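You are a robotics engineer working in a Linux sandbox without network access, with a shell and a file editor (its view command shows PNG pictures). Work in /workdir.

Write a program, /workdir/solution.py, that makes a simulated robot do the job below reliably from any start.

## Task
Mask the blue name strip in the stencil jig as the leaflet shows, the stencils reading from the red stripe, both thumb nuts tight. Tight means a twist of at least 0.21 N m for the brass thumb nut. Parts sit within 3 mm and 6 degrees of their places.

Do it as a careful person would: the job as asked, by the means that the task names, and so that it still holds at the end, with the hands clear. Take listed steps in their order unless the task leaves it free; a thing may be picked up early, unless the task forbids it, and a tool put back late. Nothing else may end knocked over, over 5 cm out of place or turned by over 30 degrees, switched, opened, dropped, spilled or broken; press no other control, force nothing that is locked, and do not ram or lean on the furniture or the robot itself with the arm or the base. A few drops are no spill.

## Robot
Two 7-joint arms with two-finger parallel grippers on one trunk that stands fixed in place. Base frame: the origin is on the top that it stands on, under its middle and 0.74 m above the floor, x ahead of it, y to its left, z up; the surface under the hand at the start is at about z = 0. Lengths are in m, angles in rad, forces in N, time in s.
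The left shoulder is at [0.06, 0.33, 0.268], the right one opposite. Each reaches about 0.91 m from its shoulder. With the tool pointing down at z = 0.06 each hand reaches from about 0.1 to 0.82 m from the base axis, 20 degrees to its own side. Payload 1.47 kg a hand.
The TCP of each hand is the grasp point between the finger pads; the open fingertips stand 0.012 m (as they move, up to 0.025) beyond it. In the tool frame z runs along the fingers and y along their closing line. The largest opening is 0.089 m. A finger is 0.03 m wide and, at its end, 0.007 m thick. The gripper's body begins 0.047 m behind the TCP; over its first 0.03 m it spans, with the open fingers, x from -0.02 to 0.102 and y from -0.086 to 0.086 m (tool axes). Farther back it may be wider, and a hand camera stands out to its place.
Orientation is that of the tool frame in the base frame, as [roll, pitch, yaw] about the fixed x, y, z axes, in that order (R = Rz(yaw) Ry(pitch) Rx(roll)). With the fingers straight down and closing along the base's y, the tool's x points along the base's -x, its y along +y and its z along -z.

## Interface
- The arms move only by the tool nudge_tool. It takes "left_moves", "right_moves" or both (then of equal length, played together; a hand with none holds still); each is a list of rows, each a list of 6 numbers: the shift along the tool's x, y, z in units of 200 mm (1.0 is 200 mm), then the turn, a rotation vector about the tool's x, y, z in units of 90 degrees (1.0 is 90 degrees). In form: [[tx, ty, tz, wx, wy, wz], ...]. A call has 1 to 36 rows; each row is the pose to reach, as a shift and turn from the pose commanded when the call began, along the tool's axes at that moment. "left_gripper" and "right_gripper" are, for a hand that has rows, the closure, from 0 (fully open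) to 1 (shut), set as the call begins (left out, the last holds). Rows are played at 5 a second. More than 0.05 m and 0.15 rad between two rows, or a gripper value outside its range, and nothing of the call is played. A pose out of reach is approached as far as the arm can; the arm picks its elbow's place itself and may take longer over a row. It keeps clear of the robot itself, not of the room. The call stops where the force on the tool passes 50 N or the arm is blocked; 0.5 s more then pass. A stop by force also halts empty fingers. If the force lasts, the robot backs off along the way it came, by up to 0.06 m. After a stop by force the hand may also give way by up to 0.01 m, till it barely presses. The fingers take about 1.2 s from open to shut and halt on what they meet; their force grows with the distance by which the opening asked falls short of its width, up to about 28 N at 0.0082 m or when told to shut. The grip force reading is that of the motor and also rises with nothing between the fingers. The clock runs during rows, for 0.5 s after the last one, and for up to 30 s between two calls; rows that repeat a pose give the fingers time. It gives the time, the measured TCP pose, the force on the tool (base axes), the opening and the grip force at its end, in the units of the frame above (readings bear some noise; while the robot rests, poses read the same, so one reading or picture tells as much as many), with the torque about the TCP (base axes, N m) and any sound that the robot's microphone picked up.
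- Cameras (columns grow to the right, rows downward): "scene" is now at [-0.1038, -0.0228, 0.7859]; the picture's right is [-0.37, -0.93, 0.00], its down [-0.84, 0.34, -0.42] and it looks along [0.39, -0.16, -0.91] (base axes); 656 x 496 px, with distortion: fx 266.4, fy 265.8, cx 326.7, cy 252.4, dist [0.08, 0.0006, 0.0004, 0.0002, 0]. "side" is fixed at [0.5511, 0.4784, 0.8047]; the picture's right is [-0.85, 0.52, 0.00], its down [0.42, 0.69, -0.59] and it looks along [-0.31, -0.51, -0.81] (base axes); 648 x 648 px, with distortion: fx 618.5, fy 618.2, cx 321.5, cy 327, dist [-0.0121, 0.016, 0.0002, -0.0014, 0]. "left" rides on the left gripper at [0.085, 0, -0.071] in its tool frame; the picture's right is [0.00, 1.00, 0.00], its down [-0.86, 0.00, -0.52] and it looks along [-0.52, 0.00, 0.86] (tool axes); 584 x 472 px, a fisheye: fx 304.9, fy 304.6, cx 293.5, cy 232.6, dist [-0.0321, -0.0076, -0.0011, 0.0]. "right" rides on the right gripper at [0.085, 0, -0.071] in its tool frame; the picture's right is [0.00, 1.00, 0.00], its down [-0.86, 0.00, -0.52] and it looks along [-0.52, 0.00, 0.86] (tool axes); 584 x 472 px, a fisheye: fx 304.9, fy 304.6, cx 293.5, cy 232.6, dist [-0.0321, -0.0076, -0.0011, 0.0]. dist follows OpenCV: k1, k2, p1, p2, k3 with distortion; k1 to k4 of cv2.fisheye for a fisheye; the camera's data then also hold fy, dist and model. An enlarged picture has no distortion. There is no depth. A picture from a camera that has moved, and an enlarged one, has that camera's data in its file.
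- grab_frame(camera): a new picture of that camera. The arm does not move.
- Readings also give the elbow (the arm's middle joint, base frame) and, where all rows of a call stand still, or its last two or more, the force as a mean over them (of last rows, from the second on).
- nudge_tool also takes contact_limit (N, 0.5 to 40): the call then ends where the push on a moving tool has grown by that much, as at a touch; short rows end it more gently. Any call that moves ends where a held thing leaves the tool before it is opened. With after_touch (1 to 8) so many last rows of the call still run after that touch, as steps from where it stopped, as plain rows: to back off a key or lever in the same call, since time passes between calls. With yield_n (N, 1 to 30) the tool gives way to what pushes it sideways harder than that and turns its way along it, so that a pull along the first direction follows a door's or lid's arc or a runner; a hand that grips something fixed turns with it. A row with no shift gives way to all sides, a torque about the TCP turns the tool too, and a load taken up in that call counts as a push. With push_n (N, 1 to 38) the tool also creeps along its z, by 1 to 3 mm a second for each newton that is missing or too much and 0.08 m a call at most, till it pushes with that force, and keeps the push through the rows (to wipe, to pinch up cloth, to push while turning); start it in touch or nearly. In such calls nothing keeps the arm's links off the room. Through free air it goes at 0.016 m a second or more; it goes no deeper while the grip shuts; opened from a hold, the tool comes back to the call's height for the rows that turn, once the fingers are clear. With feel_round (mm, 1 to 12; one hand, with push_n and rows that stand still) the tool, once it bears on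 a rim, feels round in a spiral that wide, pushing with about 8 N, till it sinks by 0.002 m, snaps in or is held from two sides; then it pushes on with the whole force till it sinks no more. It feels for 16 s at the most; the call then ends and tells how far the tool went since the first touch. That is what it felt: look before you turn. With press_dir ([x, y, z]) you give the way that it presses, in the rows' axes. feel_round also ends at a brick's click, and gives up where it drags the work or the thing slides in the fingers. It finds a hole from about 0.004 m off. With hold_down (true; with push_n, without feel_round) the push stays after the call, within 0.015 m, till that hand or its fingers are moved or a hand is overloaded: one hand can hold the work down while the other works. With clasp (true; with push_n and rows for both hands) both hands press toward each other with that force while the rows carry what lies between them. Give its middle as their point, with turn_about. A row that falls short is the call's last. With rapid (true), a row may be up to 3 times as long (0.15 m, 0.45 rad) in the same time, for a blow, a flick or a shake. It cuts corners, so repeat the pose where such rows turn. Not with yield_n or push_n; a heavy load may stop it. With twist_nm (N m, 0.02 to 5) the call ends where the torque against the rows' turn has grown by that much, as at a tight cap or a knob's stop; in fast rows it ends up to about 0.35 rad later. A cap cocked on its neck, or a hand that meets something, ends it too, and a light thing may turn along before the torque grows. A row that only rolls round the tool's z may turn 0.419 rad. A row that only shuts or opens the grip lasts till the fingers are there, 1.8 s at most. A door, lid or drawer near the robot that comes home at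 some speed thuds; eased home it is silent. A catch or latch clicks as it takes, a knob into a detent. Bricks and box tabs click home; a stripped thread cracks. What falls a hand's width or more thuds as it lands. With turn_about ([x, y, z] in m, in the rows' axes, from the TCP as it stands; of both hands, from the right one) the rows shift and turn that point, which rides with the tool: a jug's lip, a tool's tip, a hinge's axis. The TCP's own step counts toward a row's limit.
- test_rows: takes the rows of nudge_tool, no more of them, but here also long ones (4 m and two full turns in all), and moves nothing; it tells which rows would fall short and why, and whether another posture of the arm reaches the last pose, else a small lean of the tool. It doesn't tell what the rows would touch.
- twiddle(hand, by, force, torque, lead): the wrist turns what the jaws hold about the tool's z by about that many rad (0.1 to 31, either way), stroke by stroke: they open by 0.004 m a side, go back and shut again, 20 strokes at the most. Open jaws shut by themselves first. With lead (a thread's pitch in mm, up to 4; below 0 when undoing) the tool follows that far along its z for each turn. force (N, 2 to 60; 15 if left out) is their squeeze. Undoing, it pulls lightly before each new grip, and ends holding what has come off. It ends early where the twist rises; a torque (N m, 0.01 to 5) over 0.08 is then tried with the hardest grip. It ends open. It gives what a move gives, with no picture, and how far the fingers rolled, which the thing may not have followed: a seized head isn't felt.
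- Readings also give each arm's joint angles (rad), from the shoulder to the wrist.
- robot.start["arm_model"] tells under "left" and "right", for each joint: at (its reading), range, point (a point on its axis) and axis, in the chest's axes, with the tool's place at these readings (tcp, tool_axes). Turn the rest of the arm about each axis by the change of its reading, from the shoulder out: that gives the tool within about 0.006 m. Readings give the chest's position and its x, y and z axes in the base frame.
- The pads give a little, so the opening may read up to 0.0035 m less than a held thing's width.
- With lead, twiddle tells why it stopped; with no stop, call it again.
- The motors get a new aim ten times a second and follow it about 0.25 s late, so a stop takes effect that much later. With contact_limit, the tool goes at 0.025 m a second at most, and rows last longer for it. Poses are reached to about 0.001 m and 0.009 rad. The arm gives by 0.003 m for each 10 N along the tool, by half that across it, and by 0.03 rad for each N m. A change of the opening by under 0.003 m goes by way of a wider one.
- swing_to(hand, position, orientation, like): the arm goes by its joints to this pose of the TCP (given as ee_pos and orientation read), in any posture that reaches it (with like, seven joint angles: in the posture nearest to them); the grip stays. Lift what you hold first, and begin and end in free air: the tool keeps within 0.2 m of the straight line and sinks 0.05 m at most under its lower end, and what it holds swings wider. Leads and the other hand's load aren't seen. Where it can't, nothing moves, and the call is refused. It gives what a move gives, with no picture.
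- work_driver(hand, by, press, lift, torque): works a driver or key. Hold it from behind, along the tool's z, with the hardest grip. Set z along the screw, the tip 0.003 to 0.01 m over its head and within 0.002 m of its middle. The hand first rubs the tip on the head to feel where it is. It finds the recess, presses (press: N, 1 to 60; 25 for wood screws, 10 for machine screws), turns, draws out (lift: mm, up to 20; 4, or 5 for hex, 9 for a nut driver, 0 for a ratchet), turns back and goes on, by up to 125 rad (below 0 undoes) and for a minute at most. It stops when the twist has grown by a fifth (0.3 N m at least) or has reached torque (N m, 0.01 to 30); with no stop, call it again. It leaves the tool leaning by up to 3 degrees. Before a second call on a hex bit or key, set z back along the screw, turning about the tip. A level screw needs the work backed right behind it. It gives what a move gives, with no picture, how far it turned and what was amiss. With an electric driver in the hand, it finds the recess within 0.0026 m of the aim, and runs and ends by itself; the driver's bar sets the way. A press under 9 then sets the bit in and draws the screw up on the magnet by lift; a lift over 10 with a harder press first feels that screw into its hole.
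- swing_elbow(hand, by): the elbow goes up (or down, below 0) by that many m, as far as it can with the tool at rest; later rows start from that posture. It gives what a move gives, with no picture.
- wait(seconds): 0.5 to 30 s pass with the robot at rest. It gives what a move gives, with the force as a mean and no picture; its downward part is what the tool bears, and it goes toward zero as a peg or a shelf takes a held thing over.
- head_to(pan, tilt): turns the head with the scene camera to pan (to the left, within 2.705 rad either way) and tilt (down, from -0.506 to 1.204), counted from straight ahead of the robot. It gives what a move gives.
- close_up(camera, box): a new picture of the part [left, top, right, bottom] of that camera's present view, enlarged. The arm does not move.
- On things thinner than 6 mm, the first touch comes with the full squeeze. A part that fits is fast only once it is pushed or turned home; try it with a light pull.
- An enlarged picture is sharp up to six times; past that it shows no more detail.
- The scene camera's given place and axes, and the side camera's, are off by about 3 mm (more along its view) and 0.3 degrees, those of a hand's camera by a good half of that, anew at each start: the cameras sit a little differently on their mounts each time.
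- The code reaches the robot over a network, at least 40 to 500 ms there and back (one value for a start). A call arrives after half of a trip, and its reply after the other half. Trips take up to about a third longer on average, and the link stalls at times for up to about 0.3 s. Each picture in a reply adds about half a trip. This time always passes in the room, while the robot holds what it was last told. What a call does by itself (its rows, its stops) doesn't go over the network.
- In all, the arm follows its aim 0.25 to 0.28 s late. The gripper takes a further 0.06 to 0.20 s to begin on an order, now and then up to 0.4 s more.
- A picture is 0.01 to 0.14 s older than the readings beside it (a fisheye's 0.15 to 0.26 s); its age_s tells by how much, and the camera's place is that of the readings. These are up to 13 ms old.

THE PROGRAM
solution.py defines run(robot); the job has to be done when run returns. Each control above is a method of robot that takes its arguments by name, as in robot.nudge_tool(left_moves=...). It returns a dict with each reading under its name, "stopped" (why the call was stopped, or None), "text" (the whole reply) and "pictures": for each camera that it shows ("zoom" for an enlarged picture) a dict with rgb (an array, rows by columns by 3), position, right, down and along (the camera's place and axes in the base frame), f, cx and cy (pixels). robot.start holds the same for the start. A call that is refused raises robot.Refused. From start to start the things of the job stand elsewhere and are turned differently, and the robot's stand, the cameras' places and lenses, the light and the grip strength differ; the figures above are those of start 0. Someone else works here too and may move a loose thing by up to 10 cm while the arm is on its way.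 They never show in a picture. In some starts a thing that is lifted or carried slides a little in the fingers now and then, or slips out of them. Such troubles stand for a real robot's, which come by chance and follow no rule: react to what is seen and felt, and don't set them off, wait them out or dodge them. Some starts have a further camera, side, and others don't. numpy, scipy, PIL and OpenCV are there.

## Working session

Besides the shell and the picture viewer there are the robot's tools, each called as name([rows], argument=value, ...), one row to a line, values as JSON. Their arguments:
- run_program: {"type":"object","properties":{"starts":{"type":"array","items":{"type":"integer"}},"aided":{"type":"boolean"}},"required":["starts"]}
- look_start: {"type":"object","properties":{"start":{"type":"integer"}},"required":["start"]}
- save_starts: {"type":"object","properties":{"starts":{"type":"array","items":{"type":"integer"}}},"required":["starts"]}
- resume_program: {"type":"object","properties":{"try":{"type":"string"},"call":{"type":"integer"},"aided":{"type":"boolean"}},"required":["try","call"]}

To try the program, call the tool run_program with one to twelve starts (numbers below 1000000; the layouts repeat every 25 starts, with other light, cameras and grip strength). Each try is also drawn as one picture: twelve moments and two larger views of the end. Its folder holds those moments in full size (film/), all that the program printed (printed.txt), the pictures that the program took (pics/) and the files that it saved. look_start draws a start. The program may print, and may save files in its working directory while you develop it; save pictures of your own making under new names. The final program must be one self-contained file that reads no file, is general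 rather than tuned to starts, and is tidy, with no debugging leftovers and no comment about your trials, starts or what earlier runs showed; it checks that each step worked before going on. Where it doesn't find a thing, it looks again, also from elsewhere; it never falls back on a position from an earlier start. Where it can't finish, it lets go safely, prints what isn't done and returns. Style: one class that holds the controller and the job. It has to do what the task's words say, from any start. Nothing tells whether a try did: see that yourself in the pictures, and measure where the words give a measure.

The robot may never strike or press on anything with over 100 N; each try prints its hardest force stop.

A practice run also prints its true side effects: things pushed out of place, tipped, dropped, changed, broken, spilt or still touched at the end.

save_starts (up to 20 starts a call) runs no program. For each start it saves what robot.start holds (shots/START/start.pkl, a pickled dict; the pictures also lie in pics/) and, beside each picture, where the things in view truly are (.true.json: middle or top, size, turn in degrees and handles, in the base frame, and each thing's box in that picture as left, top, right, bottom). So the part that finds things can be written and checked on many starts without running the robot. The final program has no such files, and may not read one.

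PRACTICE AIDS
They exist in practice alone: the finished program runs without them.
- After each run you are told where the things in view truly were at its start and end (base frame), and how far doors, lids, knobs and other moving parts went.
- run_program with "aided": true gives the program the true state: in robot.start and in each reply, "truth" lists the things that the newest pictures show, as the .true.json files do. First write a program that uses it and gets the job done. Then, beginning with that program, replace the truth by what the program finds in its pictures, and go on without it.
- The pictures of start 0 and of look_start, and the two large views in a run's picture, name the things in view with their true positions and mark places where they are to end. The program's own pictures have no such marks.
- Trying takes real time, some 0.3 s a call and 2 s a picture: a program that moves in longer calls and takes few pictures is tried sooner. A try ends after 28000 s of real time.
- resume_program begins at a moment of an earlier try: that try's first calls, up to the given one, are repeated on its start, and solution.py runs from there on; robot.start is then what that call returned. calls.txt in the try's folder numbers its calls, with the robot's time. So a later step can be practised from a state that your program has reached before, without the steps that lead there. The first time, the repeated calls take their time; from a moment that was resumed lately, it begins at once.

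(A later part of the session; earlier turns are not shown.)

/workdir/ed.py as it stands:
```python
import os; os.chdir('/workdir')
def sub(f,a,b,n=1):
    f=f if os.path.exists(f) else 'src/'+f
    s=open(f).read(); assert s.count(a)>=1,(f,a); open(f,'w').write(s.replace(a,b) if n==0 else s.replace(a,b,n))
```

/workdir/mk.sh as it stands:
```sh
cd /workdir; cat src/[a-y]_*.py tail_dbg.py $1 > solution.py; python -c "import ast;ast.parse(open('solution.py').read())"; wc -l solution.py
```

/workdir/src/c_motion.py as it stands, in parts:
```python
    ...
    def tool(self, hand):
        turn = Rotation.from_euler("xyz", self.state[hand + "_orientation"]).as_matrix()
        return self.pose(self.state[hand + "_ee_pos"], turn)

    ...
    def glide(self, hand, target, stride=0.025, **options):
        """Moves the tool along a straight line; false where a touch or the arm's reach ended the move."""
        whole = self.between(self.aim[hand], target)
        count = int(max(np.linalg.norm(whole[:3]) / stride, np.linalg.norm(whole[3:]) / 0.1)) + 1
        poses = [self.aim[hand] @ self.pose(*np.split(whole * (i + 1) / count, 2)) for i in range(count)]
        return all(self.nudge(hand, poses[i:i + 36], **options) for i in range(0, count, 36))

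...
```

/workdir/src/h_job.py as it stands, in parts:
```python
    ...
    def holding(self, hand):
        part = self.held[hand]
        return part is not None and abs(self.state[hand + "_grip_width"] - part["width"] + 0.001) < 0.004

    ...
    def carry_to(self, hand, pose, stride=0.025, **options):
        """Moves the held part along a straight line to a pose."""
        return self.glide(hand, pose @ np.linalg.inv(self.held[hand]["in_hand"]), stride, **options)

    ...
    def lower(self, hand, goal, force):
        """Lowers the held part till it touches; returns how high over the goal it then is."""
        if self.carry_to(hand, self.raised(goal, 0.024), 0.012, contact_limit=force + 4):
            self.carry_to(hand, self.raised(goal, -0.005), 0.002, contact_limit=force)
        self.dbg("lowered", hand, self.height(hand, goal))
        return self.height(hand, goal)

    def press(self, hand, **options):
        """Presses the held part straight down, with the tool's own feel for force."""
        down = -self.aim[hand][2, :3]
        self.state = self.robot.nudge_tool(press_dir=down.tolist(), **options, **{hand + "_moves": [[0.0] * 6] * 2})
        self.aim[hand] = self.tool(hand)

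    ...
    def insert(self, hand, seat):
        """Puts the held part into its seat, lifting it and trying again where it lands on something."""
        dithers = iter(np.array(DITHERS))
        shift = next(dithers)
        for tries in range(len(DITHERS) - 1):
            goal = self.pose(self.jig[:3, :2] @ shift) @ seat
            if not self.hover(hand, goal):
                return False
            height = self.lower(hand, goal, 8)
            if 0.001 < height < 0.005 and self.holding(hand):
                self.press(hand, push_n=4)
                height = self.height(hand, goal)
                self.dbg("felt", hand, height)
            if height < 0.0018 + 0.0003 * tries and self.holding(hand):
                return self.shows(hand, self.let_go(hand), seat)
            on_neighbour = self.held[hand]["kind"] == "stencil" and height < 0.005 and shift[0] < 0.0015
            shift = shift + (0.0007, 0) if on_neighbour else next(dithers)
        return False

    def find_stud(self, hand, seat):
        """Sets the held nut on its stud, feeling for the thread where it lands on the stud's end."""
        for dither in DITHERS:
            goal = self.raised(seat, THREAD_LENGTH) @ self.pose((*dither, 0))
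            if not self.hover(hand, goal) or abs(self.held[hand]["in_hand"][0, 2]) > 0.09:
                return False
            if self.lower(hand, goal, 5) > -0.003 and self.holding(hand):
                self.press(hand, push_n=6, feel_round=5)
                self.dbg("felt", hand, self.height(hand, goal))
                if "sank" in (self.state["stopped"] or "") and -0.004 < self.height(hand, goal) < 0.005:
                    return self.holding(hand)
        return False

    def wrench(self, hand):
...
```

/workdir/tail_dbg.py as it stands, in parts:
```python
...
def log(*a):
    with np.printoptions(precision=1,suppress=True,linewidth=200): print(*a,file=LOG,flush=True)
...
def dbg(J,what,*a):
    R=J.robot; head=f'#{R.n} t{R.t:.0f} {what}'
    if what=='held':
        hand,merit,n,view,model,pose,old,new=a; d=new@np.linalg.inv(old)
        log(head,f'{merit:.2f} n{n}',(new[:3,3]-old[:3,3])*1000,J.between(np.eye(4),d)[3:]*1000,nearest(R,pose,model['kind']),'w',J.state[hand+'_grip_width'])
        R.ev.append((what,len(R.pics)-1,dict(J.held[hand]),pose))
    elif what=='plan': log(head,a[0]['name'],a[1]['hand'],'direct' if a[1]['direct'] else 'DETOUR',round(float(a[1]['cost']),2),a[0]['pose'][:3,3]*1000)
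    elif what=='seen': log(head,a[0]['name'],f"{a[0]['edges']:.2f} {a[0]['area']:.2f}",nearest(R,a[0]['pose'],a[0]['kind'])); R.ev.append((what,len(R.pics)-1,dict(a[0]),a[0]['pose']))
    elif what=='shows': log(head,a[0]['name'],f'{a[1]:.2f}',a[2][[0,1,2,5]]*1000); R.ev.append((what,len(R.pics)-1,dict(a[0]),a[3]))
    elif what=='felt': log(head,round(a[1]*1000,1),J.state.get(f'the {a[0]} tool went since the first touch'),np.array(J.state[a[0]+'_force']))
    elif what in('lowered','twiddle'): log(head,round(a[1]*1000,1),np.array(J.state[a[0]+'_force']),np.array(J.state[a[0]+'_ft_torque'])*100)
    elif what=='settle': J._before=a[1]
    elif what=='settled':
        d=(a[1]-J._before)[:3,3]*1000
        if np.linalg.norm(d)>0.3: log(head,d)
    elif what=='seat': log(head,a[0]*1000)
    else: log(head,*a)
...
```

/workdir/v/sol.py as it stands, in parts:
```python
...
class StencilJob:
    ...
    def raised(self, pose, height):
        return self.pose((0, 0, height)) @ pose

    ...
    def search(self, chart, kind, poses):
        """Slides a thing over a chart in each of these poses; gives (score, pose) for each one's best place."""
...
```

```bash
cd /workdir; cat > /tmp/e.py <<'EOF'
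from ed import sub
sub('h_job.py','''        """Lowers the held part till it touches; returns how high over the goal it then is."""
        if self.carry_to(hand, self.raised(goal, 0.024), 0.012, contact_limit=force + 4):
            self.carry_to(hand, self.raised(goal, -0.005), 0.002, contact_limit=force)
        self.dbg("lowered", hand, self.height(hand, goal))
''','''        """Lowers the held part till it rests on something; returns how high over the goal it then is."""
        if self.carry_to(hand, self.raised(goal, 0.024), 0.012, contact_limit=force + 4):
            self.carry_to(hand, self.raised(goal, -0.005), 0.002, contact_limit=force)
        self.dbg("touched", hand, self.height(hand, goal))
        # The arm backs off from a touch, and may lift the part again by a little.
        if self.holding(hand) and 0.001 < self.height(hand, goal) < 0.005:
            self.press(hand, push_n=force / 2)
        self.dbg("lowered", hand, self.height(hand, goal))
''')
sub('h_job.py','''            if 0.001 < height < 0.005 and self.holding(hand):
                self.press(hand, push_n=4)
                height = self.height(hand, goal)
                self.dbg("felt", hand, height)
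''','')
sub('h_job.py','''            if self.lower(hand, goal, 5) > -0.003 and self.holding(hand):
                self.press(hand, push_n=6, feel_round=5)
                self.dbg("felt", hand, self.height(hand, goal))
                if "sank" in (self.state["stopped"] or "") and -0.004 < self.height(hand, goal) < 0.005:
                    return self.holding(hand)
        return False
''','''            highest = 0.0015
            if self.lower(hand, goal, 6) > highest and self.holding(hand):
                touch = self.tool(hand)
                self.press(hand, push_n=6, feel_round=5)
                self.dbg("felt", hand, self.height(hand, goal))
                if "sank" in (self.state["stopped"] or ""):
                    highest = 0.005
                else:
                    self.glide(hand, self.raised(touch, self.tool(hand)[2, 3] - touch[2, 3]))
            # A nut that is on its thread is not lifted again, since the jig would come up with it.
            if not self.holding(hand) or -0.004 < self.height(hand, goal) < highest:
                return self.holding(hand)
        return False
''')
EOF
PYTHONPATH=/workdir python /tmp/e.py
python - <<'EOF'
s=open('tail_dbg.py').read()
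s=s.replace("    elif what=='settle':","    elif what=='touched': J._touched=round(a[1]*1000,1)\n    elif what=='settle':")
s=s.replace("np.array(J.state[a[0]+'_ft_torque'])*100)","np.array(J.state[a[0]+'_ft_torque'])*100,getattr(J,'_touched','') if what=='lowered' else '')")
s=s.replace("if np.linalg.norm(d)>0.3: log(head,d)","if np.linalg.norm(d)>1.5: log(head,d)")
open('tail_dbg.py','w').write(s)
EOF
sh mk.sh; sed -n '/def lower/,/def let_go/p;/def insert/,/def wrench/p' src/h_job.py
```

```text
1657 solution.py
    def lower(self, hand, goal, force):
        """Lowers the held part till it rests on something; returns how high over the goal it then is."""
        if self.carry_to(hand, self.raised(goal, 0.024), 0.012, contact_limit=force + 4):
            self.carry_to(hand, self.raised(goal, -0.005), 0.002, contact_limit=force)
        self.dbg("touched", hand, self.height(hand, goal))
        # The arm backs off from a touch, and may lift the part again by a little.
        if self.holding(hand) and 0.001 < self.height(hand, goal) < 0.005:
            self.press(hand, push_n=force / 2)
        self.dbg("lowered", hand, self.height(hand, goal))
        return self.height(hand, goal)

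    def press(self, hand, **options):
        """Presses the held part straight down, with the tool's own feel for force."""
        down = -self.aim[hand][2, :3]
        self.state = self.robot.nudge_tool(press_dir=down.tolist(), **options, **{hand + "_moves": [[0.0] * 6] * 2})
        self.aim[hand] = self.tool(hand)

    def let_go(self, hand):
    def insert(self, hand, seat):
        """Puts the held part into its seat, lifting it and trying again where it lands on something."""
        dithers = iter(np.array(DITHERS))
        shift = next(dithers)
        for tries in range(len(DITHERS) - 1):
            goal = self.pose(self.jig[:3, :2] @ shift) @ seat
            if not self.hover(hand, goal):
                return False
            height = self.lower(hand, goal, 8)
            if height < 0.0018 + 0.0003 * tries and self.holding(hand):
                return self.shows(hand, self.let_go(hand), seat)
            on_neighbour = self.held[hand]["kind"] == "stencil" and height < 0.005 and shift[0] < 0.0015
            shift = shift + (0.0007, 0) if on_neighbour else next(dithers)
        return False

    def find_stud(self, hand, seat):
        """Sets the held nut on its stud, feeling for the thread where it lands on the stud's end."""
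        for dither in DITHERS:
            goal = self.raised(seat, THREAD_LENGTH) @ self.pose((*dither, 0))
            if not self.hover(hand, goal) or abs(self.held[hand]["in_hand"][0, 2]) > 0.09:
                return False
            highest = 0.0015
            if self.lower(hand, goal, 6) > highest and self.holding(hand):
                touch = self.tool(hand)
                self.press(hand, push_n=6, feel_round=5)
                self.dbg("felt", hand, self.height(hand, goal))
                if "sank" in (self.state["stopped"] or ""):
                    highest = 0.005
                else:
                    self.glide(hand, self.raised(touch, self.tool(hand)[2, 3] - touch[2, 3]))
            # A nut that is on its thread is not lifted again, since the jig would come up with it.
            if not self.holding(hand) or -0.004 < self.height(hand, goal) < highest:
                return self.holding(hand)
        return False

    def wrench(self, hand):
```

```bash
cd /workdir; python - <<'EOF'
import glob,re
for f in sorted(glob.glob('runs/037_start*/log.txt')):
    L=[l for l in open(f).read().split('\n') if 'settled' not in l]; seq=[]; kind=None; out=[]
    for i,l in enumerate(L):
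        if ' plan ' in l: kind=l.split()[3:6]
        if ' held ' in l and 'STOP' not in l: err=re.search(r'err \[(.*?)\]',l); err=err.group(1).split() if err else '???'
        if ' lowered ' in l: seq.append(f"{l.split()[3]}({err[0]},{err[1]})")
        if ' felt ' in l: seq[-1]=l.split()[3]+'('+seq[-1].split('(')[1]
        if ' attempt ' in l:
            if len(seq)>2 and kind[0]!='nut': out.append(f"{kind[0]} {kind[1]} "+' '.join(seq))
            seq=[]
    for o in out: print(f[14:-8],o)
EOF
```

```text
100 zero right 2.5(0.6,-1.) 16.0(1.,-0.9) 0.2(1.,-1.)
100 letter right 17.1(-0.8,-0.5) 16.1(-0.1,-0.1) 17.4(-0.5,-0.2) 3.2(-0.4,-0.5) 16.4(-0.1,-0.) 0.2(-0.4,0.1)
103 strip right 8.8(0.,0.8) 4.4(0.3,1.) 0.6(0.1,1.6)
104 strip right 9.4(-0.9,0.1) 3.9(-0.7,0.) 9.4(-0.9,0.2) 0.9(-0.8,-0.1)
104 one right 16.8(-1.,0.2) 15.8(-1.1,0.4) 16.5(-1.4,0.7) 3.3(-1.5,-0.1) 3.4(-1.,0.3) 0.6(-1.2,0.3)
104 zero right 15.7(-1.,0.8) 2.9(-1.7,0.2) 16.5(-1.5,1.) 16.2(-0.8,0.6) 2.9(-1.2,0.6)
104 star right 16.1(-1.5,0.8) 2.9(-1.5,0.5) 0.8(-1.6,-0.1)
105 zero right 2.6(-0.4,0.6) 2.5(-0.4,0.7) 16.1(0.6,0.4) 2.2(-0.7,0.4)
105 zero right 2.2(-0.3,0.4) 15.7(0.5,0.9) 0.2(0.,0.6)
116 frame right 19.5(1.,0.4) 8.4(0.6,0.5) 9.3(0.3,0.6) 19.1(0.2,0.1) 0.2(0.5,0.3)
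118 strip right 10.3(0.6,-0.6) 10.2(0.7,0.1) 10.3(0.5,-0.2) 9.9(-0.3,0.1) 1.1(-0.2,0.)
118 zero right 3.2(1.2,-0.7) 17.5(0.6,-0.8) 0.2(0.9,-1.1)
118 frame right 19.0(-0.1,0.) 19.5(0.6,-0.6) 0.3(0.4,-0.)
121 letter right 16.2(-1.2,0.1) 18.6(-1.1,0.6) 16.9(-0.9,0.2) 0.3(-1.1,0.2)
122 strip right 3.6(-0.6,1.4) 8.4(-0.7,1.3) 0.8(-0.2,0.6)
```

```bash
cd /workdir; cat > /tmp/e.py <<'EOF'
from ed import sub
sub('h_job.py','height < 0.0018 + 0.0003 * tries','height < 0.0018 + 0.0001 * tries')
EOF
PYTHONPATH=/workdir python /tmp/e.py; sh mk.sh; cat > ck.py <<'EOF'
import sys,glob,re
for f in sorted(glob.glob(f'runs/{sys.argv[1]}_start*/log.txt')):
    L=open(f).read().split('\n'); seq=[]; kind=None; out=[]; notes=[]; nuts=[]
    for l in L:
        w=l.split()
        if ' plan ' in l: kind=w[3:6]
        if ' lowered ' in l: seq.append(w[3])
        if ' felt ' in l: seq[-1]+='>'+w[3]
        if ' wrench ' in l: v=eval(l[l.index('['):]); nuts.append(f"{'/'.join(seq)} w{max(v)}")
        if ' attempt ' in l:
            if len(seq)>3: out.append(f"{kind[0]}:"+','.join(seq))
            seq=[]
            if w[4]!='ok': notes.append(f'{w[0]} LOST {w[3]}')
        m=re.search(r'(\w+ FAILED|put_back|REFUSED|SOUND \w+|left the tool|on nothing|DROPTEST \w+|review \[|Traceback|calibrate False|force on the tool|blocked|arrived short \[.*?\])',l)
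        if m and m.group(1) not in('bring FAILED',): notes.append(re.sub(r' +',' ',m.group(1)))
    print(f[5:-8],f"det{sum('DETOUR' in l for l in L)//2}",'; '.join(nuts),'|',' '.join(out),'|',', '.join(notes))
EOF
python ck.py 034 | cut -c1-250 | head -3
```

```text
1657 solution.py
034_start13 det7 0.6 w0.46; 0.2 w0.4 |  | left the tool, travel FAILED, #214 LOST star, arrived short [-0. 1. 20. 4. 4. -0.], grasp FAILED, #325 LOST nut, arrived short [-0. 1. 19. 1. 1. -0.], grasp FAILED, #340 LOST nut, arrived short [ 0. 1. 20. 2.
034_start14 det0  |  | 
034_start15 det1 0.4 w0.34; 0.5 w0.33 |  | arrived short [-0. 1. 5. -2. -2. 6.], arrived short [ 0. -0. -4. -0. -2. 0.]
```

run_program(starts=[14,107,108,109,110,111,112,113,115,117,119,120], aided=true)

```text
start 14: the program ran to its end; ended at 1169 s after 481 calls; force stops 0; side effects: none; picture: runs/038_start14/film.png
truly, at the start (base frame, m): blue name strip middle [0.216, -0.086, 0.019], turned 95.0 degrees; arrow stencil middle [0.144, 0.201, 0.01], turned -127.0 degrees; one stencil middle [0.197, 0.108, 0.015], turned -78.0 degrees; zero stencil middle [0.536, 0.166, 0.019], turned -44.0 degrees; zero stencil middle [0.356, 0.214, 0.019], turned -131.0 degrees; letter stencil middle [0.403, 0.337, 0.01], turned 39.0 degrees; star stencil middle [0.436, 0.161, 0.019], turned -107.0 degrees; black clamp frame middle [0.417, -0.46, 0.019], turned 25.0 degrees; brass thumb nut middle [0.221, -0.304, 0.018], turned -13.0 degrees; brass thumb nut middle [0.484, -0.148, 0.018], turned -123.0 degrees; stencil leaflet middle [0.636, -0.11, 0.142], turned -90.0 degrees; stencil jig middle [0.372, -0.11, 0.036], turned -90.0 degrees; stencil work board middle [0.472, -0.11, 0.009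], turned -90.0 degrees
truly, at the end (base frame, m): blue name strip middle [0.372, -0.11, 0.031], turned 90.0 degrees; arrow stencil middle [0.371, -0.01, 0.033], turned -89.0 degrees; one stencil middle [0.372, -0.051, 0.033], turned -90.0 degrees; zero stencil middle [0.371, -0.13, 0.033], turned -90.0 degrees; zero stencil middle [0.372, -0.091, 0.033], turned -90.0 degrees; letter stencil middle [0.372, -0.171, 0.033], turned -91.0 degrees; star stencil middle [0.372, -0.211, 0.033], turned -90.0 degrees; black clamp frame middle [0.371, -0.11, 0.048], turned 90.0 degrees; brass thumb nut middle [0.372, -0.256, 0.062], turned 53.0 degrees; brass thumb nut middle [0.372, 0.036, 0.062], turned -155.0 degrees
seated 10 t 1169 calls 481

start 107: the program ran to its end; ended at 1099 s after 429 calls; force stops 0; side effects: none; picture: runs/038_start107/film.png
truly, at the start (base frame, m): blue name strip middle [0.252, -0.11, 0.019], turned -90.0 degrees; arrow stencil middle [0.531, 0.252, 0.019], turned 86.0 degrees; one stencil middle [0.197, 0.166, 0.015], turned 143.0 degrees; zero stencil middle [0.452, 0.253, 0.015], turned -4.0 degrees; zero stencil middle [0.468, 0.044, 0.019], turned 171.0 degrees; letter stencil middle [0.462, 0.17, 0.019], turned -14.0 degrees; star stencil middle [0.366, 0.275, 0.015], turned 120.0 degrees; black clamp frame middle [0.239, -0.433, 0.02], turned -1.0 degrees; brass thumb nut middle [0.135, -0.198, 0.009], turned -113.0 degrees; brass thumb nut middle [0.477, -0.03, 0.018], turned 16.0 degrees; stencil leaflet middle [0.636, -0.11, 0.142], turned -90.0 degrees; stencil jig middle [0.372, -0.11, 0.036], turned -90.0 degrees; stencil work board middle [0.472, -0.11, 0.009], turned -90.0 degrees
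truly, at the end (base frame, m): blue name strip middle [0.373, -0.109, 0.031], turned -90.0 degrees; arrow stencil middle [0.373, -0.009, 0.033], turned -90.0 degrees; one stencil middle [0.372, -0.049, 0.033], turned -90.0 degrees; zero stencil middle [0.373, -0.13, 0.033], turned -90.0 degrees; zero stencil middle [0.372, -0.089, 0.033], turned -90.0 degrees; letter stencil middle [0.373, -0.169, 0.033], turned -90.0 degrees; star stencil middle [0.373, -0.209, 0.033], turned -90.0 degrees; black clamp frame middle [0.373, -0.11, 0.048], turned 90.0 degrees; brass thumb nut middle [0.372, -0.255, 0.062], turned 25.0 degrees; brass thumb nut middle [0.372, 0.037, 0.062], turned -6.0 degrees
seated 10 t 1099 calls 429

start 108: the program ran to its end; ended at 900 s after 381 calls; force stops 0; side effects: none; picture: runs/038_start108/film.png
truly, at the start (base frame, m): blue name strip middle [0.188, -0.101, 0.016], turned 70.0 degrees; arrow stencil middle [0.469, 0.02, 0.019], turned -23.0 degrees; one stencil middle [0.406, 0.334, 0.01], turned -13.0 degrees; zero stencil middle [0.317, 0.316, 0.01], turned 119.0 degrees; zero stencil middle [0.136, 0.097, 0.01], turned 31.0 degrees; letter stencil middle [0.547, 0.153, 0.019], turned -117.0 degrees; star stencil middle [0.466, 0.192, 0.019], turned -95.0 degrees; black clamp frame middle [0.409, -0.507, 0.013], turned -108.0 degrees; brass thumb nut middle [0.258, -0.265, 0.018], turned 142.0 degrees; brass thumb nut middle [0.463, -0.113, 0.018], turned -108.0 degrees; stencil leaflet middle [0.636, -0.11, 0.142], turned -90.0 degrees; stencil jig middle [0.372, -0.11, 0.036], turned -90.0 degrees; stencil work board middle [0.472, -0.11, 0.009], turned -90.0 degrees
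truly, at the end (base frame, m): blue name strip middle [0.372, -0.11, 0.031], turned 90.0 degrees; arrow stencil middle [0.371, -0.01, 0.033], turned -90.0 degrees; one stencil middle [0.371, -0.05, 0.033], turned -90.0 degrees; zero stencil middle [0.372, -0.129, 0.033], turned -90.0 degrees; zero stencil middle [0.372, -0.089, 0.033], turned 90.0 degrees; letter stencil middle [0.372, -0.169, 0.033], turned -90.0 degrees; star stencil middle [0.373, -0.209, 0.033], turned -90.0 degrees; black clamp frame middle [0.373, -0.11, 0.048], turned 90.0 degrees; brass thumb nut middle [0.373, -0.256, 0.062], turned 115.0 degrees; brass thumb nut middle [0.372, 0.036, 0.062], turned -94.0 degrees
seated 10 t 900 calls 381

start 109: the program ran to its end; ended at 939 s after 386 calls; force stops 0; side effects: none; picture: runs/038_start109/film.png
truly, at the start (base frame, m): blue name strip middle [0.202, 0.04, 0.019], turned -90.0 degrees; arrow stencil middle [0.35, 0.273, 0.019], turned -132.0 degrees; one stencil middle [0.445, 0.429, 0.017], turned 89.0 degrees; zero stencil middle [0.141, 0.206, 0.015], turned -38.0 degrees; zero stencil middle [0.357, 0.369, 0.019], turned -87.0 degrees; letter stencil middle [0.469, 0.312, 0.019], turned 108.0 degrees; star stencil middle [0.342, 0.459, 0.01], turned -89.0 degrees; black clamp frame middle [0.342, -0.275, 0.022], turned 0.0 degrees; brass thumb nut middle [0.455, -0.073, 0.018], turned -91.0 degrees; brass thumb nut middle [0.087, -0.052, 0.009], turned 167.0 degrees; stencil leaflet middle [0.586, 0.04, 0.142], turned -90.0 degrees; stencil work board middle [0.422, 0.04, 0.009], turned -90.0 degrees; stencil jig middle [0.322, 0.04, 0.036], turned -90.0 degrees
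truly, at the end (base frame, m): blue name strip middle [0.322, 0.04, 0.031], turned -90.0 degrees; arrow stencil middle [0.321, 0.14, 0.033], turned -90.0 degrees; one stencil middle [0.322, 0.1, 0.033], turned -90.0 degrees; zero stencil middle [0.321, 0.02, 0.033], turned 90.0 degrees; zero stencil middle [0.321, 0.06, 0.033], turned -90.0 degrees; letter stencil middle [0.321, -0.02, 0.033], turned -90.0 degrees; star stencil middle [0.322, -0.06, 0.033], turned -90.0 degrees; black clamp frame middle [0.322, 0.041, 0.048], turned -90.0 degrees; brass thumb nut middle [0.322, 0.186, 0.062], turned -98.0 degrees; brass thumb nut middle [0.322, -0.106, 0.062], turned 113.0 degrees
seated 10 t 939 calls 386

start 110: the program ran to its end; ended at 933 s after 378 calls; force stops 0; side effects: none; picture: runs/038_start110/film.png
truly, at the start (base frame, m): blue name strip middle [0.268, -0.013, 0.019], turned 93.0 degrees; arrow stencil middle [0.332, 0.371, 0.015], turned 67.0 degrees; one stencil middle [0.177, -0.063, 0.01], turned 138.0 degrees; zero stencil middle [0.355, 0.221, 0.019], turned -58.0 degrees; zero stencil middle [0.544, 0.27, 0.019], turned -34.0 degrees; letter stencil middle [0.473, 0.188, 0.019], turned -54.0 degrees; star stencil middle [0.27, 0.267, 0.019], turned 179.0 degrees; black clamp frame middle [0.392, -0.325, 0.022], turned 0.0 degrees; brass thumb nut middle [0.362, -0.244, 0.018], turned 97.0 degrees; brass thumb nut middle [0.502, -0.154, 0.018], turned 113.0 degrees; stencil leaflet middle [0.636, -0.01, 0.142], turned -90.0 degrees; stencil jig middle [0.372, -0.01, 0.036], turned -90.0 degrees; stencil work board middle [0.472, -0.01, 0.009], turned -90.0 degrees
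truly, at the end (base frame, m): blue name strip middle [0.371, -0.01, 0.031], turned 90.0 degrees; arrow stencil middle [0.371, 0.09, 0.033], turned -90.0 degrees; one stencil middle [0.371, 0.05, 0.033], turned -90.0 degrees; zero stencil middle [0.371, 0.01, 0.033], turned 90.0 degrees; zero stencil middle [0.371, -0.03, 0.033], turned 90.0 degrees; letter stencil middle [0.371, -0.07, 0.033], turned -90.0 degrees; star stencil middle [0.372, -0.11, 0.033], turned -90.0 degrees; black clamp frame middle [0.372, -0.011, 0.048], turned 90.0 degrees; brass thumb nut middle [0.371, -0.156, 0.062], turned 84.0 degrees; brass thumb nut middle [0.372, 0.136, 0.062], turned -4.0 degrees
seated 10 t 933 calls 378

start 111: the program ran to its end; ended at 820 s after 352 calls; force stops 0; side effects: none; picture: runs/038_start111/film.png
truly, at the start (base frame, m): blue name strip middle [0.252, -0.01, 0.019], turned -90.0 degrees; arrow stencil middle [0.19, 0.041, 0.014], turned 179.0 degrees; one stencil middle [0.489, 0.292, 0.019], turned -64.0 degrees; zero stencil middle [0.082, 0.089, 0.01], turned -62.0 degrees; zero stencil middle [0.35, 0.383, 0.015], turned 151.0 degrees; letter stencil middle [0.484, 0.038, 0.019], turned -122.0 degrees; star stencil middle [0.266, 0.37, 0.015], turned -76.0 degrees; black clamp frame middle [0.335, -0.336, 0.02], turned 168.0 degrees; brass thumb nut middle [0.24, -0.183, 0.018], turned -25.0 degrees; brass thumb nut middle [0.126, -0.096, 0.009], turned -21.0 degrees; stencil leaflet middle [0.636, -0.01, 0.142], turned -90.0 degrees; stencil work board middle [0.472, -0.01, 0.009], turned -90.0 degrees; stencil jig middle [0.372, -0.01, 0.036], turned -90.0 degrees
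truly, at the end (base frame, m): blue name strip middle [0.372, -0.009, 0.031], turned -90.0 degrees; arrow stencil middle [0.372, 0.09, 0.033], turned -90.0 degrees; one stencil middle [0.372, 0.05, 0.033], turned -90.0 degrees; zero stencil middle [0.371, -0.029, 0.033], turned -90.0 degrees; zero stencil middle [0.372, 0.01, 0.033], turned 90.0 degrees; letter stencil middle [0.372, -0.069, 0.033], turned -90.0 degrees; star stencil middle [0.372, -0.11, 0.033], turned -90.0 degrees; black clamp frame middle [0.372, -0.011, 0.048], turned -90.0 degrees; brass thumb nut middle [0.372, 0.136, 0.062], turned -37.0 degrees; brass thumb nut middle [0.372, -0.156, 0.062], turned 25.0 degrees
seated 10 t 820 calls 352

start 112: the program ran to its end; ended at 816 s after 340 calls; force stops 0; side effects: none; picture: runs/038_start112/film.png
truly, at the start (base frame, m): blue name strip middle [0.233, 0.117, 0.019], turned -74.0 degrees; arrow stencil middle [0.226, 0.458, 0.01], turned 22.0 degrees; one stencil middle [0.487, 0.404, 0.015], turned 0.0 degrees; zero stencil middle [0.41, 0.328, 0.019], turned -45.0 degrees; zero stencil middle [0.217, 0.328, 0.019], turned 144.0 degrees; letter stencil middle [0.412, 0.427, 0.015], turned 106.0 degrees; star stencil middle [0.335, 0.426, 0.015], turned -169.0 degrees; black clamp frame middle [0.353, -0.337, 0.016], turned -14.0 degrees; brass thumb nut middle [0.486, -0.074, 0.018], turned 42.0 degrees; brass thumb nut middle [0.265, -0.052, 0.018], turned -47.0 degrees; stencil leaflet middle [0.636, 0.04, 0.142], turned -90.0 degrees; stencil work board middle [0.472, 0.04, 0.009], turned -90.0 degrees; stencil jig middle [0.372, 0.04, 0.036], turned -90.0 degrees
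truly, at the end (base frame, m): blue name strip middle [0.371, 0.04, 0.031], turned -90.0 degrees; arrow stencil middle [0.371, 0.14, 0.033], turned -90.0 degrees; one stencil middle [0.372, 0.1, 0.033], turned -90.0 degrees; zero stencil middle [0.372, 0.06, 0.033], turned -90.0 degrees; zero stencil middle [0.371, 0.021, 0.033], turned -90.0 degrees; letter stencil middle [0.371, -0.02, 0.033], turned -90.0 degrees; star stencil middle [0.371, -0.06, 0.033], turned -90.0 degrees; black clamp frame middle [0.372, 0.04, 0.048], turned 90.0 degrees; brass thumb nut middle [0.371, -0.106, 0.062], turned 84.0 degrees; brass thumb nut middle [0.372, 0.186, 0.062], turned -65.0 degrees
seated 10 t 816 calls 340

start 113: the program ran to its end; ended at 963 s after 421 calls; force stops 0; side effects: none; picture: runs/038_start113/film.png
truly, at the start (base frame, m): blue name strip middle [0.168, -0.026, 0.019], turned -119.0 degrees; arrow stencil middle [0.044, 0.213, 0.01], turned 175.0 degrees; one stencil middle [0.428, 0.221, 0.019], turned 101.0 degrees; zero stencil middle [0.325, 0.301, 0.019], turned -80.0 degrees; zero stencil middle [0.283, 0.211, 0.019], turned 57.0 degrees; letter stencil middle [0.175, 0.147, 0.019], turned -4.0 degrees; star stencil middle [0.431, 0.097, 0.019], turned 12.0 degrees; black clamp frame middle [0.338, -0.451, 0.016], turned -12.0 degrees; brass thumb nut middle [0.457, -0.292, 0.018], turned -67.0 degrees; brass thumb nut middle [0.141, -0.27, 0.015], turned -85.0 degrees; stencil jig middle [0.322, -0.06, 0.036], turned -90.0 degrees; stencil leaflet middle [0.586, -0.06, 0.142], turned -90.0 degrees; stencil work board middle [0.422, -0.06, 0.009], turned -90.0 degrees
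truly, at the end (base frame, m): blue name strip middle [0.322, -0.06, 0.031], turned -90.0 degrees; arrow stencil middle [0.323, 0.041, 0.033], turned -90.0 degrees; one stencil middle [0.323, 0.001, 0.033], turned -90.0 degrees; zero stencil middle [0.322, -0.079, 0.033], turned -90.0 degrees; zero stencil middle [0.322, -0.039, 0.033], turned 90.0 degrees; letter stencil middle [0.322, -0.119, 0.033], turned -90.0 degrees; star stencil middle [0.322, -0.159, 0.033], turned -90.0 degrees; black clamp frame middle [0.323, -0.06, 0.048], turned 90.0 degrees; brass thumb nut middle [0.322, 0.086, 0.062], turned -98.0 degrees; brass thumb nut middle [0.322, -0.206, 0.062], turned 83.0 degrees
seated 10 t 963 calls 421

start 115: the program ran to its end; ended at 889 s after 378 calls; force stops 0; side effects: none; picture: runs/038_start115/film.png
truly, at the start (base frame, m): blue name strip middle [0.252, -0.11, 0.019], turned -90.0 degrees; arrow stencil middle [0.377, 0.178, 0.019], turned -73.0 degrees; one stencil middle [0.486, 0.088, 0.019], turned -62.0 degrees; zero stencil middle [0.495, -0.024, 0.019], turned -178.0 degrees; zero stencil middle [0.412, 0.286, 0.015], turned -21.0 degrees; letter stencil middle [0.189, -0.009, 0.015], turned -27.0 degrees; star stencil middle [0.202, 0.222, 0.015], turned -75.0 degrees; black clamp frame middle [0.337, -0.455, 0.019], turned 8.0 degrees; brass thumb nut middle [0.36, -0.322, 0.018], turned 120.0 degrees; brass thumb nut middle [0.21, -0.279, 0.018], turned 125.0 degrees; stencil jig middle [0.372, -0.11, 0.036], turned -90.0 degrees; stencil work board middle [0.472, -0.11, 0.009], turned -90.0 degrees; stencil leaflet middle [0.636, -0.11, 0.142], turned -90.0 degrees
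truly, at the end (base frame, m): blue name strip middle [0.372, -0.109, 0.031], turned -90.0 degrees; arrow stencil middle [0.371, -0.009, 0.033], turned -90.0 degrees; one stencil middle [0.371, -0.049, 0.033], turned -90.0 degrees; zero stencil middle [0.372, -0.13, 0.033], turned -90.0 degrees; zero stencil middle [0.372, -0.089, 0.033], turned -90.0 degrees; letter stencil middle [0.372, -0.169, 0.033], turned -90.0 degrees; star stencil middle [0.372, -0.209, 0.033], turned -90.0 degrees; black clamp frame middle [0.372, -0.109, 0.048], turned 90.0 degrees; brass thumb nut middle [0.371, 0.036, 0.062], turned 82.0 degrees; brass thumb nut middle [0.372, -0.256, 0.062], turned 174.0 degrees
seated 10 t 889 calls 378

start 117: the program ran to its end; ended at 1049 s after 434 calls; force stops 0; side effects: none; picture: runs/038_start117/film.png
truly, at the start (base frame, m): blue name strip middle [0.23, -0.234, 0.019], turned 108.0 degrees; arrow stencil middle [0.351, 0.056, 0.015], turned -138.0 degrees; one stencil middle [0.203, 0.048, 0.015], turned -89.0 degrees; zero stencil middle [0.524, -0.054, 0.019], turned 45.0 degrees; zero stencil middle [0.045, -0.148, 0.01], turned 79.0 degrees; letter stencil middle [0.495, -0.28, 0.019], turned -21.0 degrees; star stencil middle [0.461, 0.038, 0.019], turned -104.0 degrees; black clamp frame middle [0.277, -0.617, 0.022], turned -3.0 degrees; brass thumb nut middle [0.209, -0.409, 0.018], turned 75.0 degrees; brass thumb nut middle [0.268, -0.426, 0.018], turned -64.0 degrees; stencil leaflet middle [0.636, -0.31, 0.142], turned -90.0 degrees; stencil work board middle [0.472, -0.31, 0.009], turned -90.0 degrees; stencil jig middle [0.372, -0.31, 0.036], turned -90.0 degrees
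truly, at the end (base frame, m): blue name strip middle [0.371, -0.309, 0.031], turned 90.0 degrees; arrow stencil middle [0.371, -0.209, 0.033], turned -90.0 degrees; one stencil middle [0.37, -0.25, 0.033], turned -90.0 degrees; zero stencil middle [0.371, -0.29, 0.033], turned 90.0 degrees; zero stencil middle [0.371, -0.33, 0.033], turned -90.0 degrees; letter stencil middle [0.371, -0.369, 0.033], turned -90.0 degrees; star stencil middle [0.371, -0.409, 0.033], turned -90.0 degrees; black clamp frame middle [0.371, -0.31, 0.048], turned 90.0 degrees; brass thumb nut middle [0.372, -0.455, 0.062], turned 53.0 degrees; brass thumb nut middle [0.372, -0.163, 0.062], turned -95.0 degrees
seated 10 t 1049 calls 434

start 119: the program ran to its end; ended at 1168 s after 435 calls; force stops 0; side effects: none; picture: runs/038_start119/film.png
truly, at the start (base frame, m): blue name strip middle [0.252, -0.11, 0.019], turned -90.0 degrees; arrow stencil middle [0.516, 0.196, 0.019], turned -170.0 degrees; one stencil middle [0.186, 0.19, 0.015], turned 116.0 degrees; zero stencil middle [0.278, 0.278, 0.015], turned 55.0 degrees; zero stencil middle [0.485, 0.114, 0.019], turned -114.0 degrees; letter stencil middle [0.47, 0.032, 0.019], turned 4.0 degrees; star stencil middle [0.415, 0.25, 0.015], turned 14.0 degrees; black clamp frame middle [0.392, -0.425, 0.022], turned 0.0 degrees; brass thumb nut middle [0.238, -0.27, 0.018], turned 98.0 degrees; brass thumb nut middle [0.508, -0.202, 0.018], turned 80.0 degrees; stencil jig middle [0.372, -0.11, 0.036], turned -90.0 degrees; stencil work board middle [0.472, -0.11, 0.009], turned -90.0 degrees; stencil leaflet middle [0.636, -0.11, 0.142], turned -90.0 degrees
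truly, at the end (base frame, m): blue name strip middle [0.372, -0.109, 0.031], turned -90.0 degrees; arrow stencil middle [0.372, -0.009, 0.033], turned -90.0 degrees; one stencil middle [0.372, -0.049, 0.033], turned -90.0 degrees; zero stencil middle [0.372, -0.129, 0.033], turned 90.0 degrees; zero stencil middle [0.372, -0.089, 0.033], turned -90.0 degrees; letter stencil middle [0.372, -0.169, 0.033], turned -90.0 degrees; star stencil middle [0.372, -0.209, 0.033], turned -90.0 degrees; black clamp frame middle [0.371, -0.109, 0.048], turned 90.0 degrees; brass thumb nut middle [0.372, -0.255, 0.062], turned -126.0 degrees; brass thumb nut middle [0.372, 0.037, 0.062], turned 51.0 degrees
seated 10 t 1167 calls 435

start 120: the program ran to its end; ended at 1121 s after 550 calls; force stops 0; side effects: none; picture: runs/038_start120/film.png
truly, at the start (base frame, m): blue name strip middle [0.178, -0.093, 0.019], turned 98.0 degrees; arrow stencil middle [0.418, 0.286, 0.01], turned 28.0 degrees; one stencil middle [0.271, 0.071, 0.019], turned 3.0 degrees; zero stencil middle [0.134, 0.155, 0.014], turned 25.0 degrees; zero stencil middle [0.361, 0.072, 0.019], turned 34.0 degrees; letter stencil middle [0.482, 0.119, 0.019], turned 49.0 degrees; star stencil middle [0.353, 0.174, 0.019], turned -144.0 degrees; black clamp frame middle [0.224, -0.478, 0.022], turned -172.0 degrees; brass thumb nut middle [0.328, -0.366, 0.018], turned -16.0 degrees; brass thumb nut middle [0.424, -0.29, 0.018], turned 47.0 degrees; stencil leaflet middle [0.586, -0.16, 0.142], turned -90.0 degrees; stencil work board middle [0.422, -0.16, 0.009], turned -90.0 degrees; stencil jig middle [0.322, -0.16, 0.036], turned -90.0 degrees
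truly, at the end (base frame, m): blue name strip middle [0.321, -0.161, 0.031], turned 90.0 degrees; arrow stencil middle [0.321, -0.06, 0.033], turned -90.0 degrees; one stencil middle [0.321, -0.1, 0.033], turned -90.0 degrees; zero stencil middle [0.321, -0.181, 0.033], turned 90.0 degrees; zero stencil middle [0.321, -0.14, 0.033], turned 90.0 degrees; letter stencil middle [0.321, -0.22, 0.033], turned -90.0 degrees; star stencil middle [0.321, -0.26, 0.033], turned -90.0 degrees; black clamp frame middle [0.321, -0.161, 0.048], turned -90.0 degrees; brass thumb nut middle [0.322, -0.306, 0.062], turned -127.0 degrees; brass thumb nut middle [0.322, -0.014, 0.062], turned 53.0 degrees
seated 10 t 1121 calls 550
```

```bash
cd /workdir; python ck.py 038 | cut -c1-420
```

```text
038_start107 det0 2.6>0.2 w0.36; 0.3 w0.33 |  | arrived short [-1. 1. 5. -1. -2. 1.], arrived short [ 1. -1. -5. 0. 2. -0.], left the tool, travel FAILED, #219 LOST star, travel FAILED, travel FAILED, travel FAILED, travel FAILED, travel FAILED, travel FAILED, travel FAILED, #364 LOST nut, travel FAILED, travel FAILED, travel FAILED, travel FAILED
038_start108 det0 2.7>0.4 w0.32; 0.4 w0.39 |  | grasp FAILED, #141 LOST zero
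038_start109 det2 0.2 w0.39; 0.0 w0.41 |  | grasp FAILED, #142 LOST zero
038_start110 det0 7.2>3.8 w0.43; 3.0>0.6 w0.36 |  | left the tool, travel FAILED, #126 LOST zero, left the tool, travel FAILED, #168 LOST zero, lift FAILED, #290 LOST nut, left the tool, travel FAILED
038_start111 det0 -0.3 w0.39; 2.3>0.1 w0.39 |  | arrived short [ 0. 3. -4. -0. 0. -0.]
038_start112 det0 0.7 w0.34; 0.4 w0.35 |  | 
038_start113 det3 3.1>0.3 w0.44; 0.7 w0.4 | strip:8.6,5.1,9.6,5.6,0.7 | 
038_start115 det1 -0.2 w0.39; 0.5 w0.4 |  | left the tool, insert FAILED, #68 LOST strip, arrived short [-1. 1. 4. -2. 1. -2.], arrived short [ 0. -0. -4. 0. 0. 1.]
038_start117 det2 2.6>0.1 w0.39; 0.3 w0.37 | one:2.5,3.9,4.2,4.6,0.0 zero:2.2,2.3,2.3,-0.1 | 
038_start119 det1 2.3>-0.8 w0.38;  w0.39 |  | left the tool, travel FAILED, #170 LOST zero, on nothing, tighten FAILED, #358 LOST nut, inspect FAILED, #393 LOST nut
038_start120 det0 1.0 w0.39; 0.7 w0.4 | arrow:2.9,3.3,5.6,0.9 zero:2.4,3.9,16.0,2.6,3.3,4.8,5.4,3.9,0.1 star:2.7,4.0,3.7,5.5,3.5,4.4,4.0,6.4,-0.1 | lift FAILED, #142 LOST zero, left the tool, travel FAILED, insert FAILED, put_back, left the tool, travel FAILED, #325 LOST star, insert FAILED, put_back
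038_start14 det2 0.6 w0.36; 0.9 w0.41 |  | 
```

```bash
cd /workdir; echo 107; sed -n '/#3[2-4][0-9] .* attempt nut ok/,/#39[0-9] /p' runs/038_start107/log.txt | cut -c1-150 | head -40; echo 110; grep -B7 -A7 "felt 3.8" runs/038_start110/log.txt | cut -c1-140; echo 119; grep -B8 -A32 "on nothing" runs/038_start119/log.txt | cut -c1-140
```

```text
107
#329 t755 attempt nut ok
#329 t755 plan nut left direct 0.84 [ 135.9 -197.4    8.6]
#339 t780 seen nut 0.75 0.93 err [ 0.1  0.5 -0.4] brass tilt 0/0
#339 t780 plan nut left DETOUR 0.91 [ 135.1 -197.5    8.6]
#345 t798 shows nut 0.69 [ -0.5   0.2  -0.  -47.1]
#348 t805 lifted [0.1, -0.1, -0.4] 25.3
#351 t808 held 0.61 n18 [-6.6 -0.   4.7] [  11.  -183.6   15.4] err [-4.7 -0.1 -7.3] brass tilt 11/0 w 0.0286
#353 t814 lowered -5.0 [-0.8  0.5 -0.7] [-2. -6. -2.] -5.0
#357 t819 attempt nut ok
#357 t819 plan nut left direct 0.29 [ 257.6 -209.3   18. ]
#358 t822 travel FAILED
#358 t822 plan nut left direct 0.3 [ 257.6 -209.3   18. ]
#359 t824 travel FAILED
#359 t824 plan nut left direct 0.3 [ 257.6 -209.3   18. ]
#360 t825 travel FAILED
#360 t825 plan nut left direct 0.33 [ 257.6 -209.3   18. ]
#361 t827 travel FAILED
#361 t827 plan nut left direct 0.4 [ 257.6 -209.3   18. ]
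#362 t829 travel FAILED
#362 t829 plan nut left direct 0.46 [ 257.6 -209.3   18. ]
#363 t831 travel FAILED
#363 t831 plan nut left direct 0.6 [ 257.6 -209.3   18. ]
#364 t833 travel FAILED
#364 t833 attempt nut []
#365 t835 travel FAILED
#366 t836 travel FAILED
#367 t838 travel FAILED
#368 t839 travel FAILED
#376 t856 scan right known 10 doubtful []
#376 t856 survey nut:0.74/0.71
#376 t856 plan nut left direct 0.74 [ 258.9 -210.3   17.8]
#383 t875 seen nut 0.90 0.96 err [ 0.7  1.1 -0.4] brass tilt 1/0
#383 t875 plan nut left direct 0.16 [ 258.7 -208.9   17.6]
#387 t883 shows nut 0.62 [-0.4 -0.4  0.8 -7.3]
#390 t890 lifted [-0.2, 0.0, 0.3] 25.2
110
#297 t489 plan nut right direct 0.4 [ 515.2 -157.    17.9]
#300 t495 seen nut 0.91 0.97 err [-0.5  0.7 -0.5] brass tilt 0/0
#300 t495 plan nut right direct 0.33 [ 514.5 -156.3   17.5]
#306 t504 shows nut 0.66 [ 0.1 -0.1  0.7  1.6]
#309 t511 lifted [0.4, 0.9, -0.8] 27.8
#313 t517 held 0.69 n18 [ 3.5 -0.3  0.1] [  6.9  55.7 -10.4] err [1.6 4.7 3.5] brass tilt 3/0 w 0.0289
#316 t523 lowered 7.2 [-0.3  0.4 -0.2] [5. 3. 0.] 7.2
#317 t532 felt 3.8 [0.0026, 0.0019, -0.0031] [-0.5 -0.1  1.4]
#318 t597 twiddle 9.4 [ 0.   0.7 -0.9] [ 1.  0. -5.] 
#319 t659 twiddle 7.8 [-0.5 -0.6  0. ] [-3.  0.  0.] 
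  #320 STOP twiddle the twist at the wrist rose to the torque asked for
#320 t693 twiddle 6.3 [-0.3 -0.2  0.1] [-1. -2. -1.] 
#324 t700 wrench [0, 0.43]
#328 t704 shows nut 0.72 [  0.6   0.    0.1 -52.6]
#328 t704 attempt nut ok
119
#336 t794 seen nut 0.91 0.96 err [ 0.2  1.  -0.4] brass tilt 0/0
#336 t794 plan nut left direct 0.93 [ 238.2 -269.    17.6]
#340 t802 shows nut 0.76 [-0.1  0.2  0.7  1.2]
#343 t809 lifted [-0.1, -0.2, -1.4] 27.7
#348 t818 held 0.67 n18 [2.6 0.1 5.1] [ 6.  25.8  9.6] err [-0.7 -2.7  2.8] brass tilt 2/1 w 0.0288
#351 t825 lowered 5.9 [ 0.3 -0.3  0.2] [-3.  0.  0.] 5.9
#352 t835 felt 2.9 [-0.0002, -0.004, -0.0031] [0.7 0.4 1.1]
#353 t930 twiddle 6.7 [-0.2  0.7 -0.5] [ 1. -2. -3.] 
  #354 STOP twiddle the grip shut on nothing
#354 t960 twiddle 9.3 [ 0.9 -0.6  1. ] [-6.  0.  1.] 
#358 t964 shows nut 0.66 [-0.4 -0.7  0.4 28.7]
#358 t964 tighten FAILED
#358 t964 attempt nut [[0.372, -0.259, 0.0]]
#367 t984 scan right known 9 doubtful [[0.38, -0.27, 0.07]]
#378 t997 scan right known 9 doubtful [[0.69, 0.14, 0.02], [0.69, 0.23, 0.02]]
#384 t997 survey nut:0.78/0.16
#384 t997 plan nut left DETOUR 2.91 [ 339.  -188.1   67.2]
#385 t1013 swing POSTURE right [0.05, -0.02, 0.08, 1.35, -0.03, 1.62, 0.06] got [0.46, -0.02, -0.32, 1.35, -0.04, 1.62, 0.06]
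#390 t1025 swing POSTURE left [-0.69, -0.0, -0.05, 1.37, -0.18, 1.73, -0.84] got [-0.92, 0.0, 0.17, 1.37, -0.18, 1.74, -0.84]
#390 t1025 swing POSTURE left [-0.69, -0.0, -0.05, 1.37, -0.18, 1.73, -0.84] got [-0.92, 0.0, 0.17, 1.37, -0.18, 1.74, -0.84]
#393 t1030 inspect FAILED
#393 t1030 attempt nut [[0.339, -0.188, 0.067]]
#397 t1036 scan left known 10 doubtful []
#397 t1036 survey nut:0.79/0.88
#397 t1036 plan nut left direct 0.08 [ 371.8 -254.7   65.2]
#400 t1042 seen nut 0.76 0.83 err [-0.2  0.3  0.2] brass tilt 0/0
#400 t1042 plan nut left direct 0.01 [ 371.8 -254.7   65.2]
  #406 STOP twiddle the twist at the wrist rose to the torque asked for
#406 t1125 twiddle 0.3 [-0.7  0.6  0.3] [ 2. -1. -1.] 
#426 t1151 wrench [0, 0.37, 0.25, 0.17, 0.08, 0.03, 0.39, 0.26, 0.17, 0.03, 0.16, 0.25, 0.23, 0.08, 0.09, 0.14, 0.3, 0.2]
#430 t1156 shows nut 0.70 [ -0.5   0.1   0.2 -12.4]
#430 t1156 attempt nut ok
```

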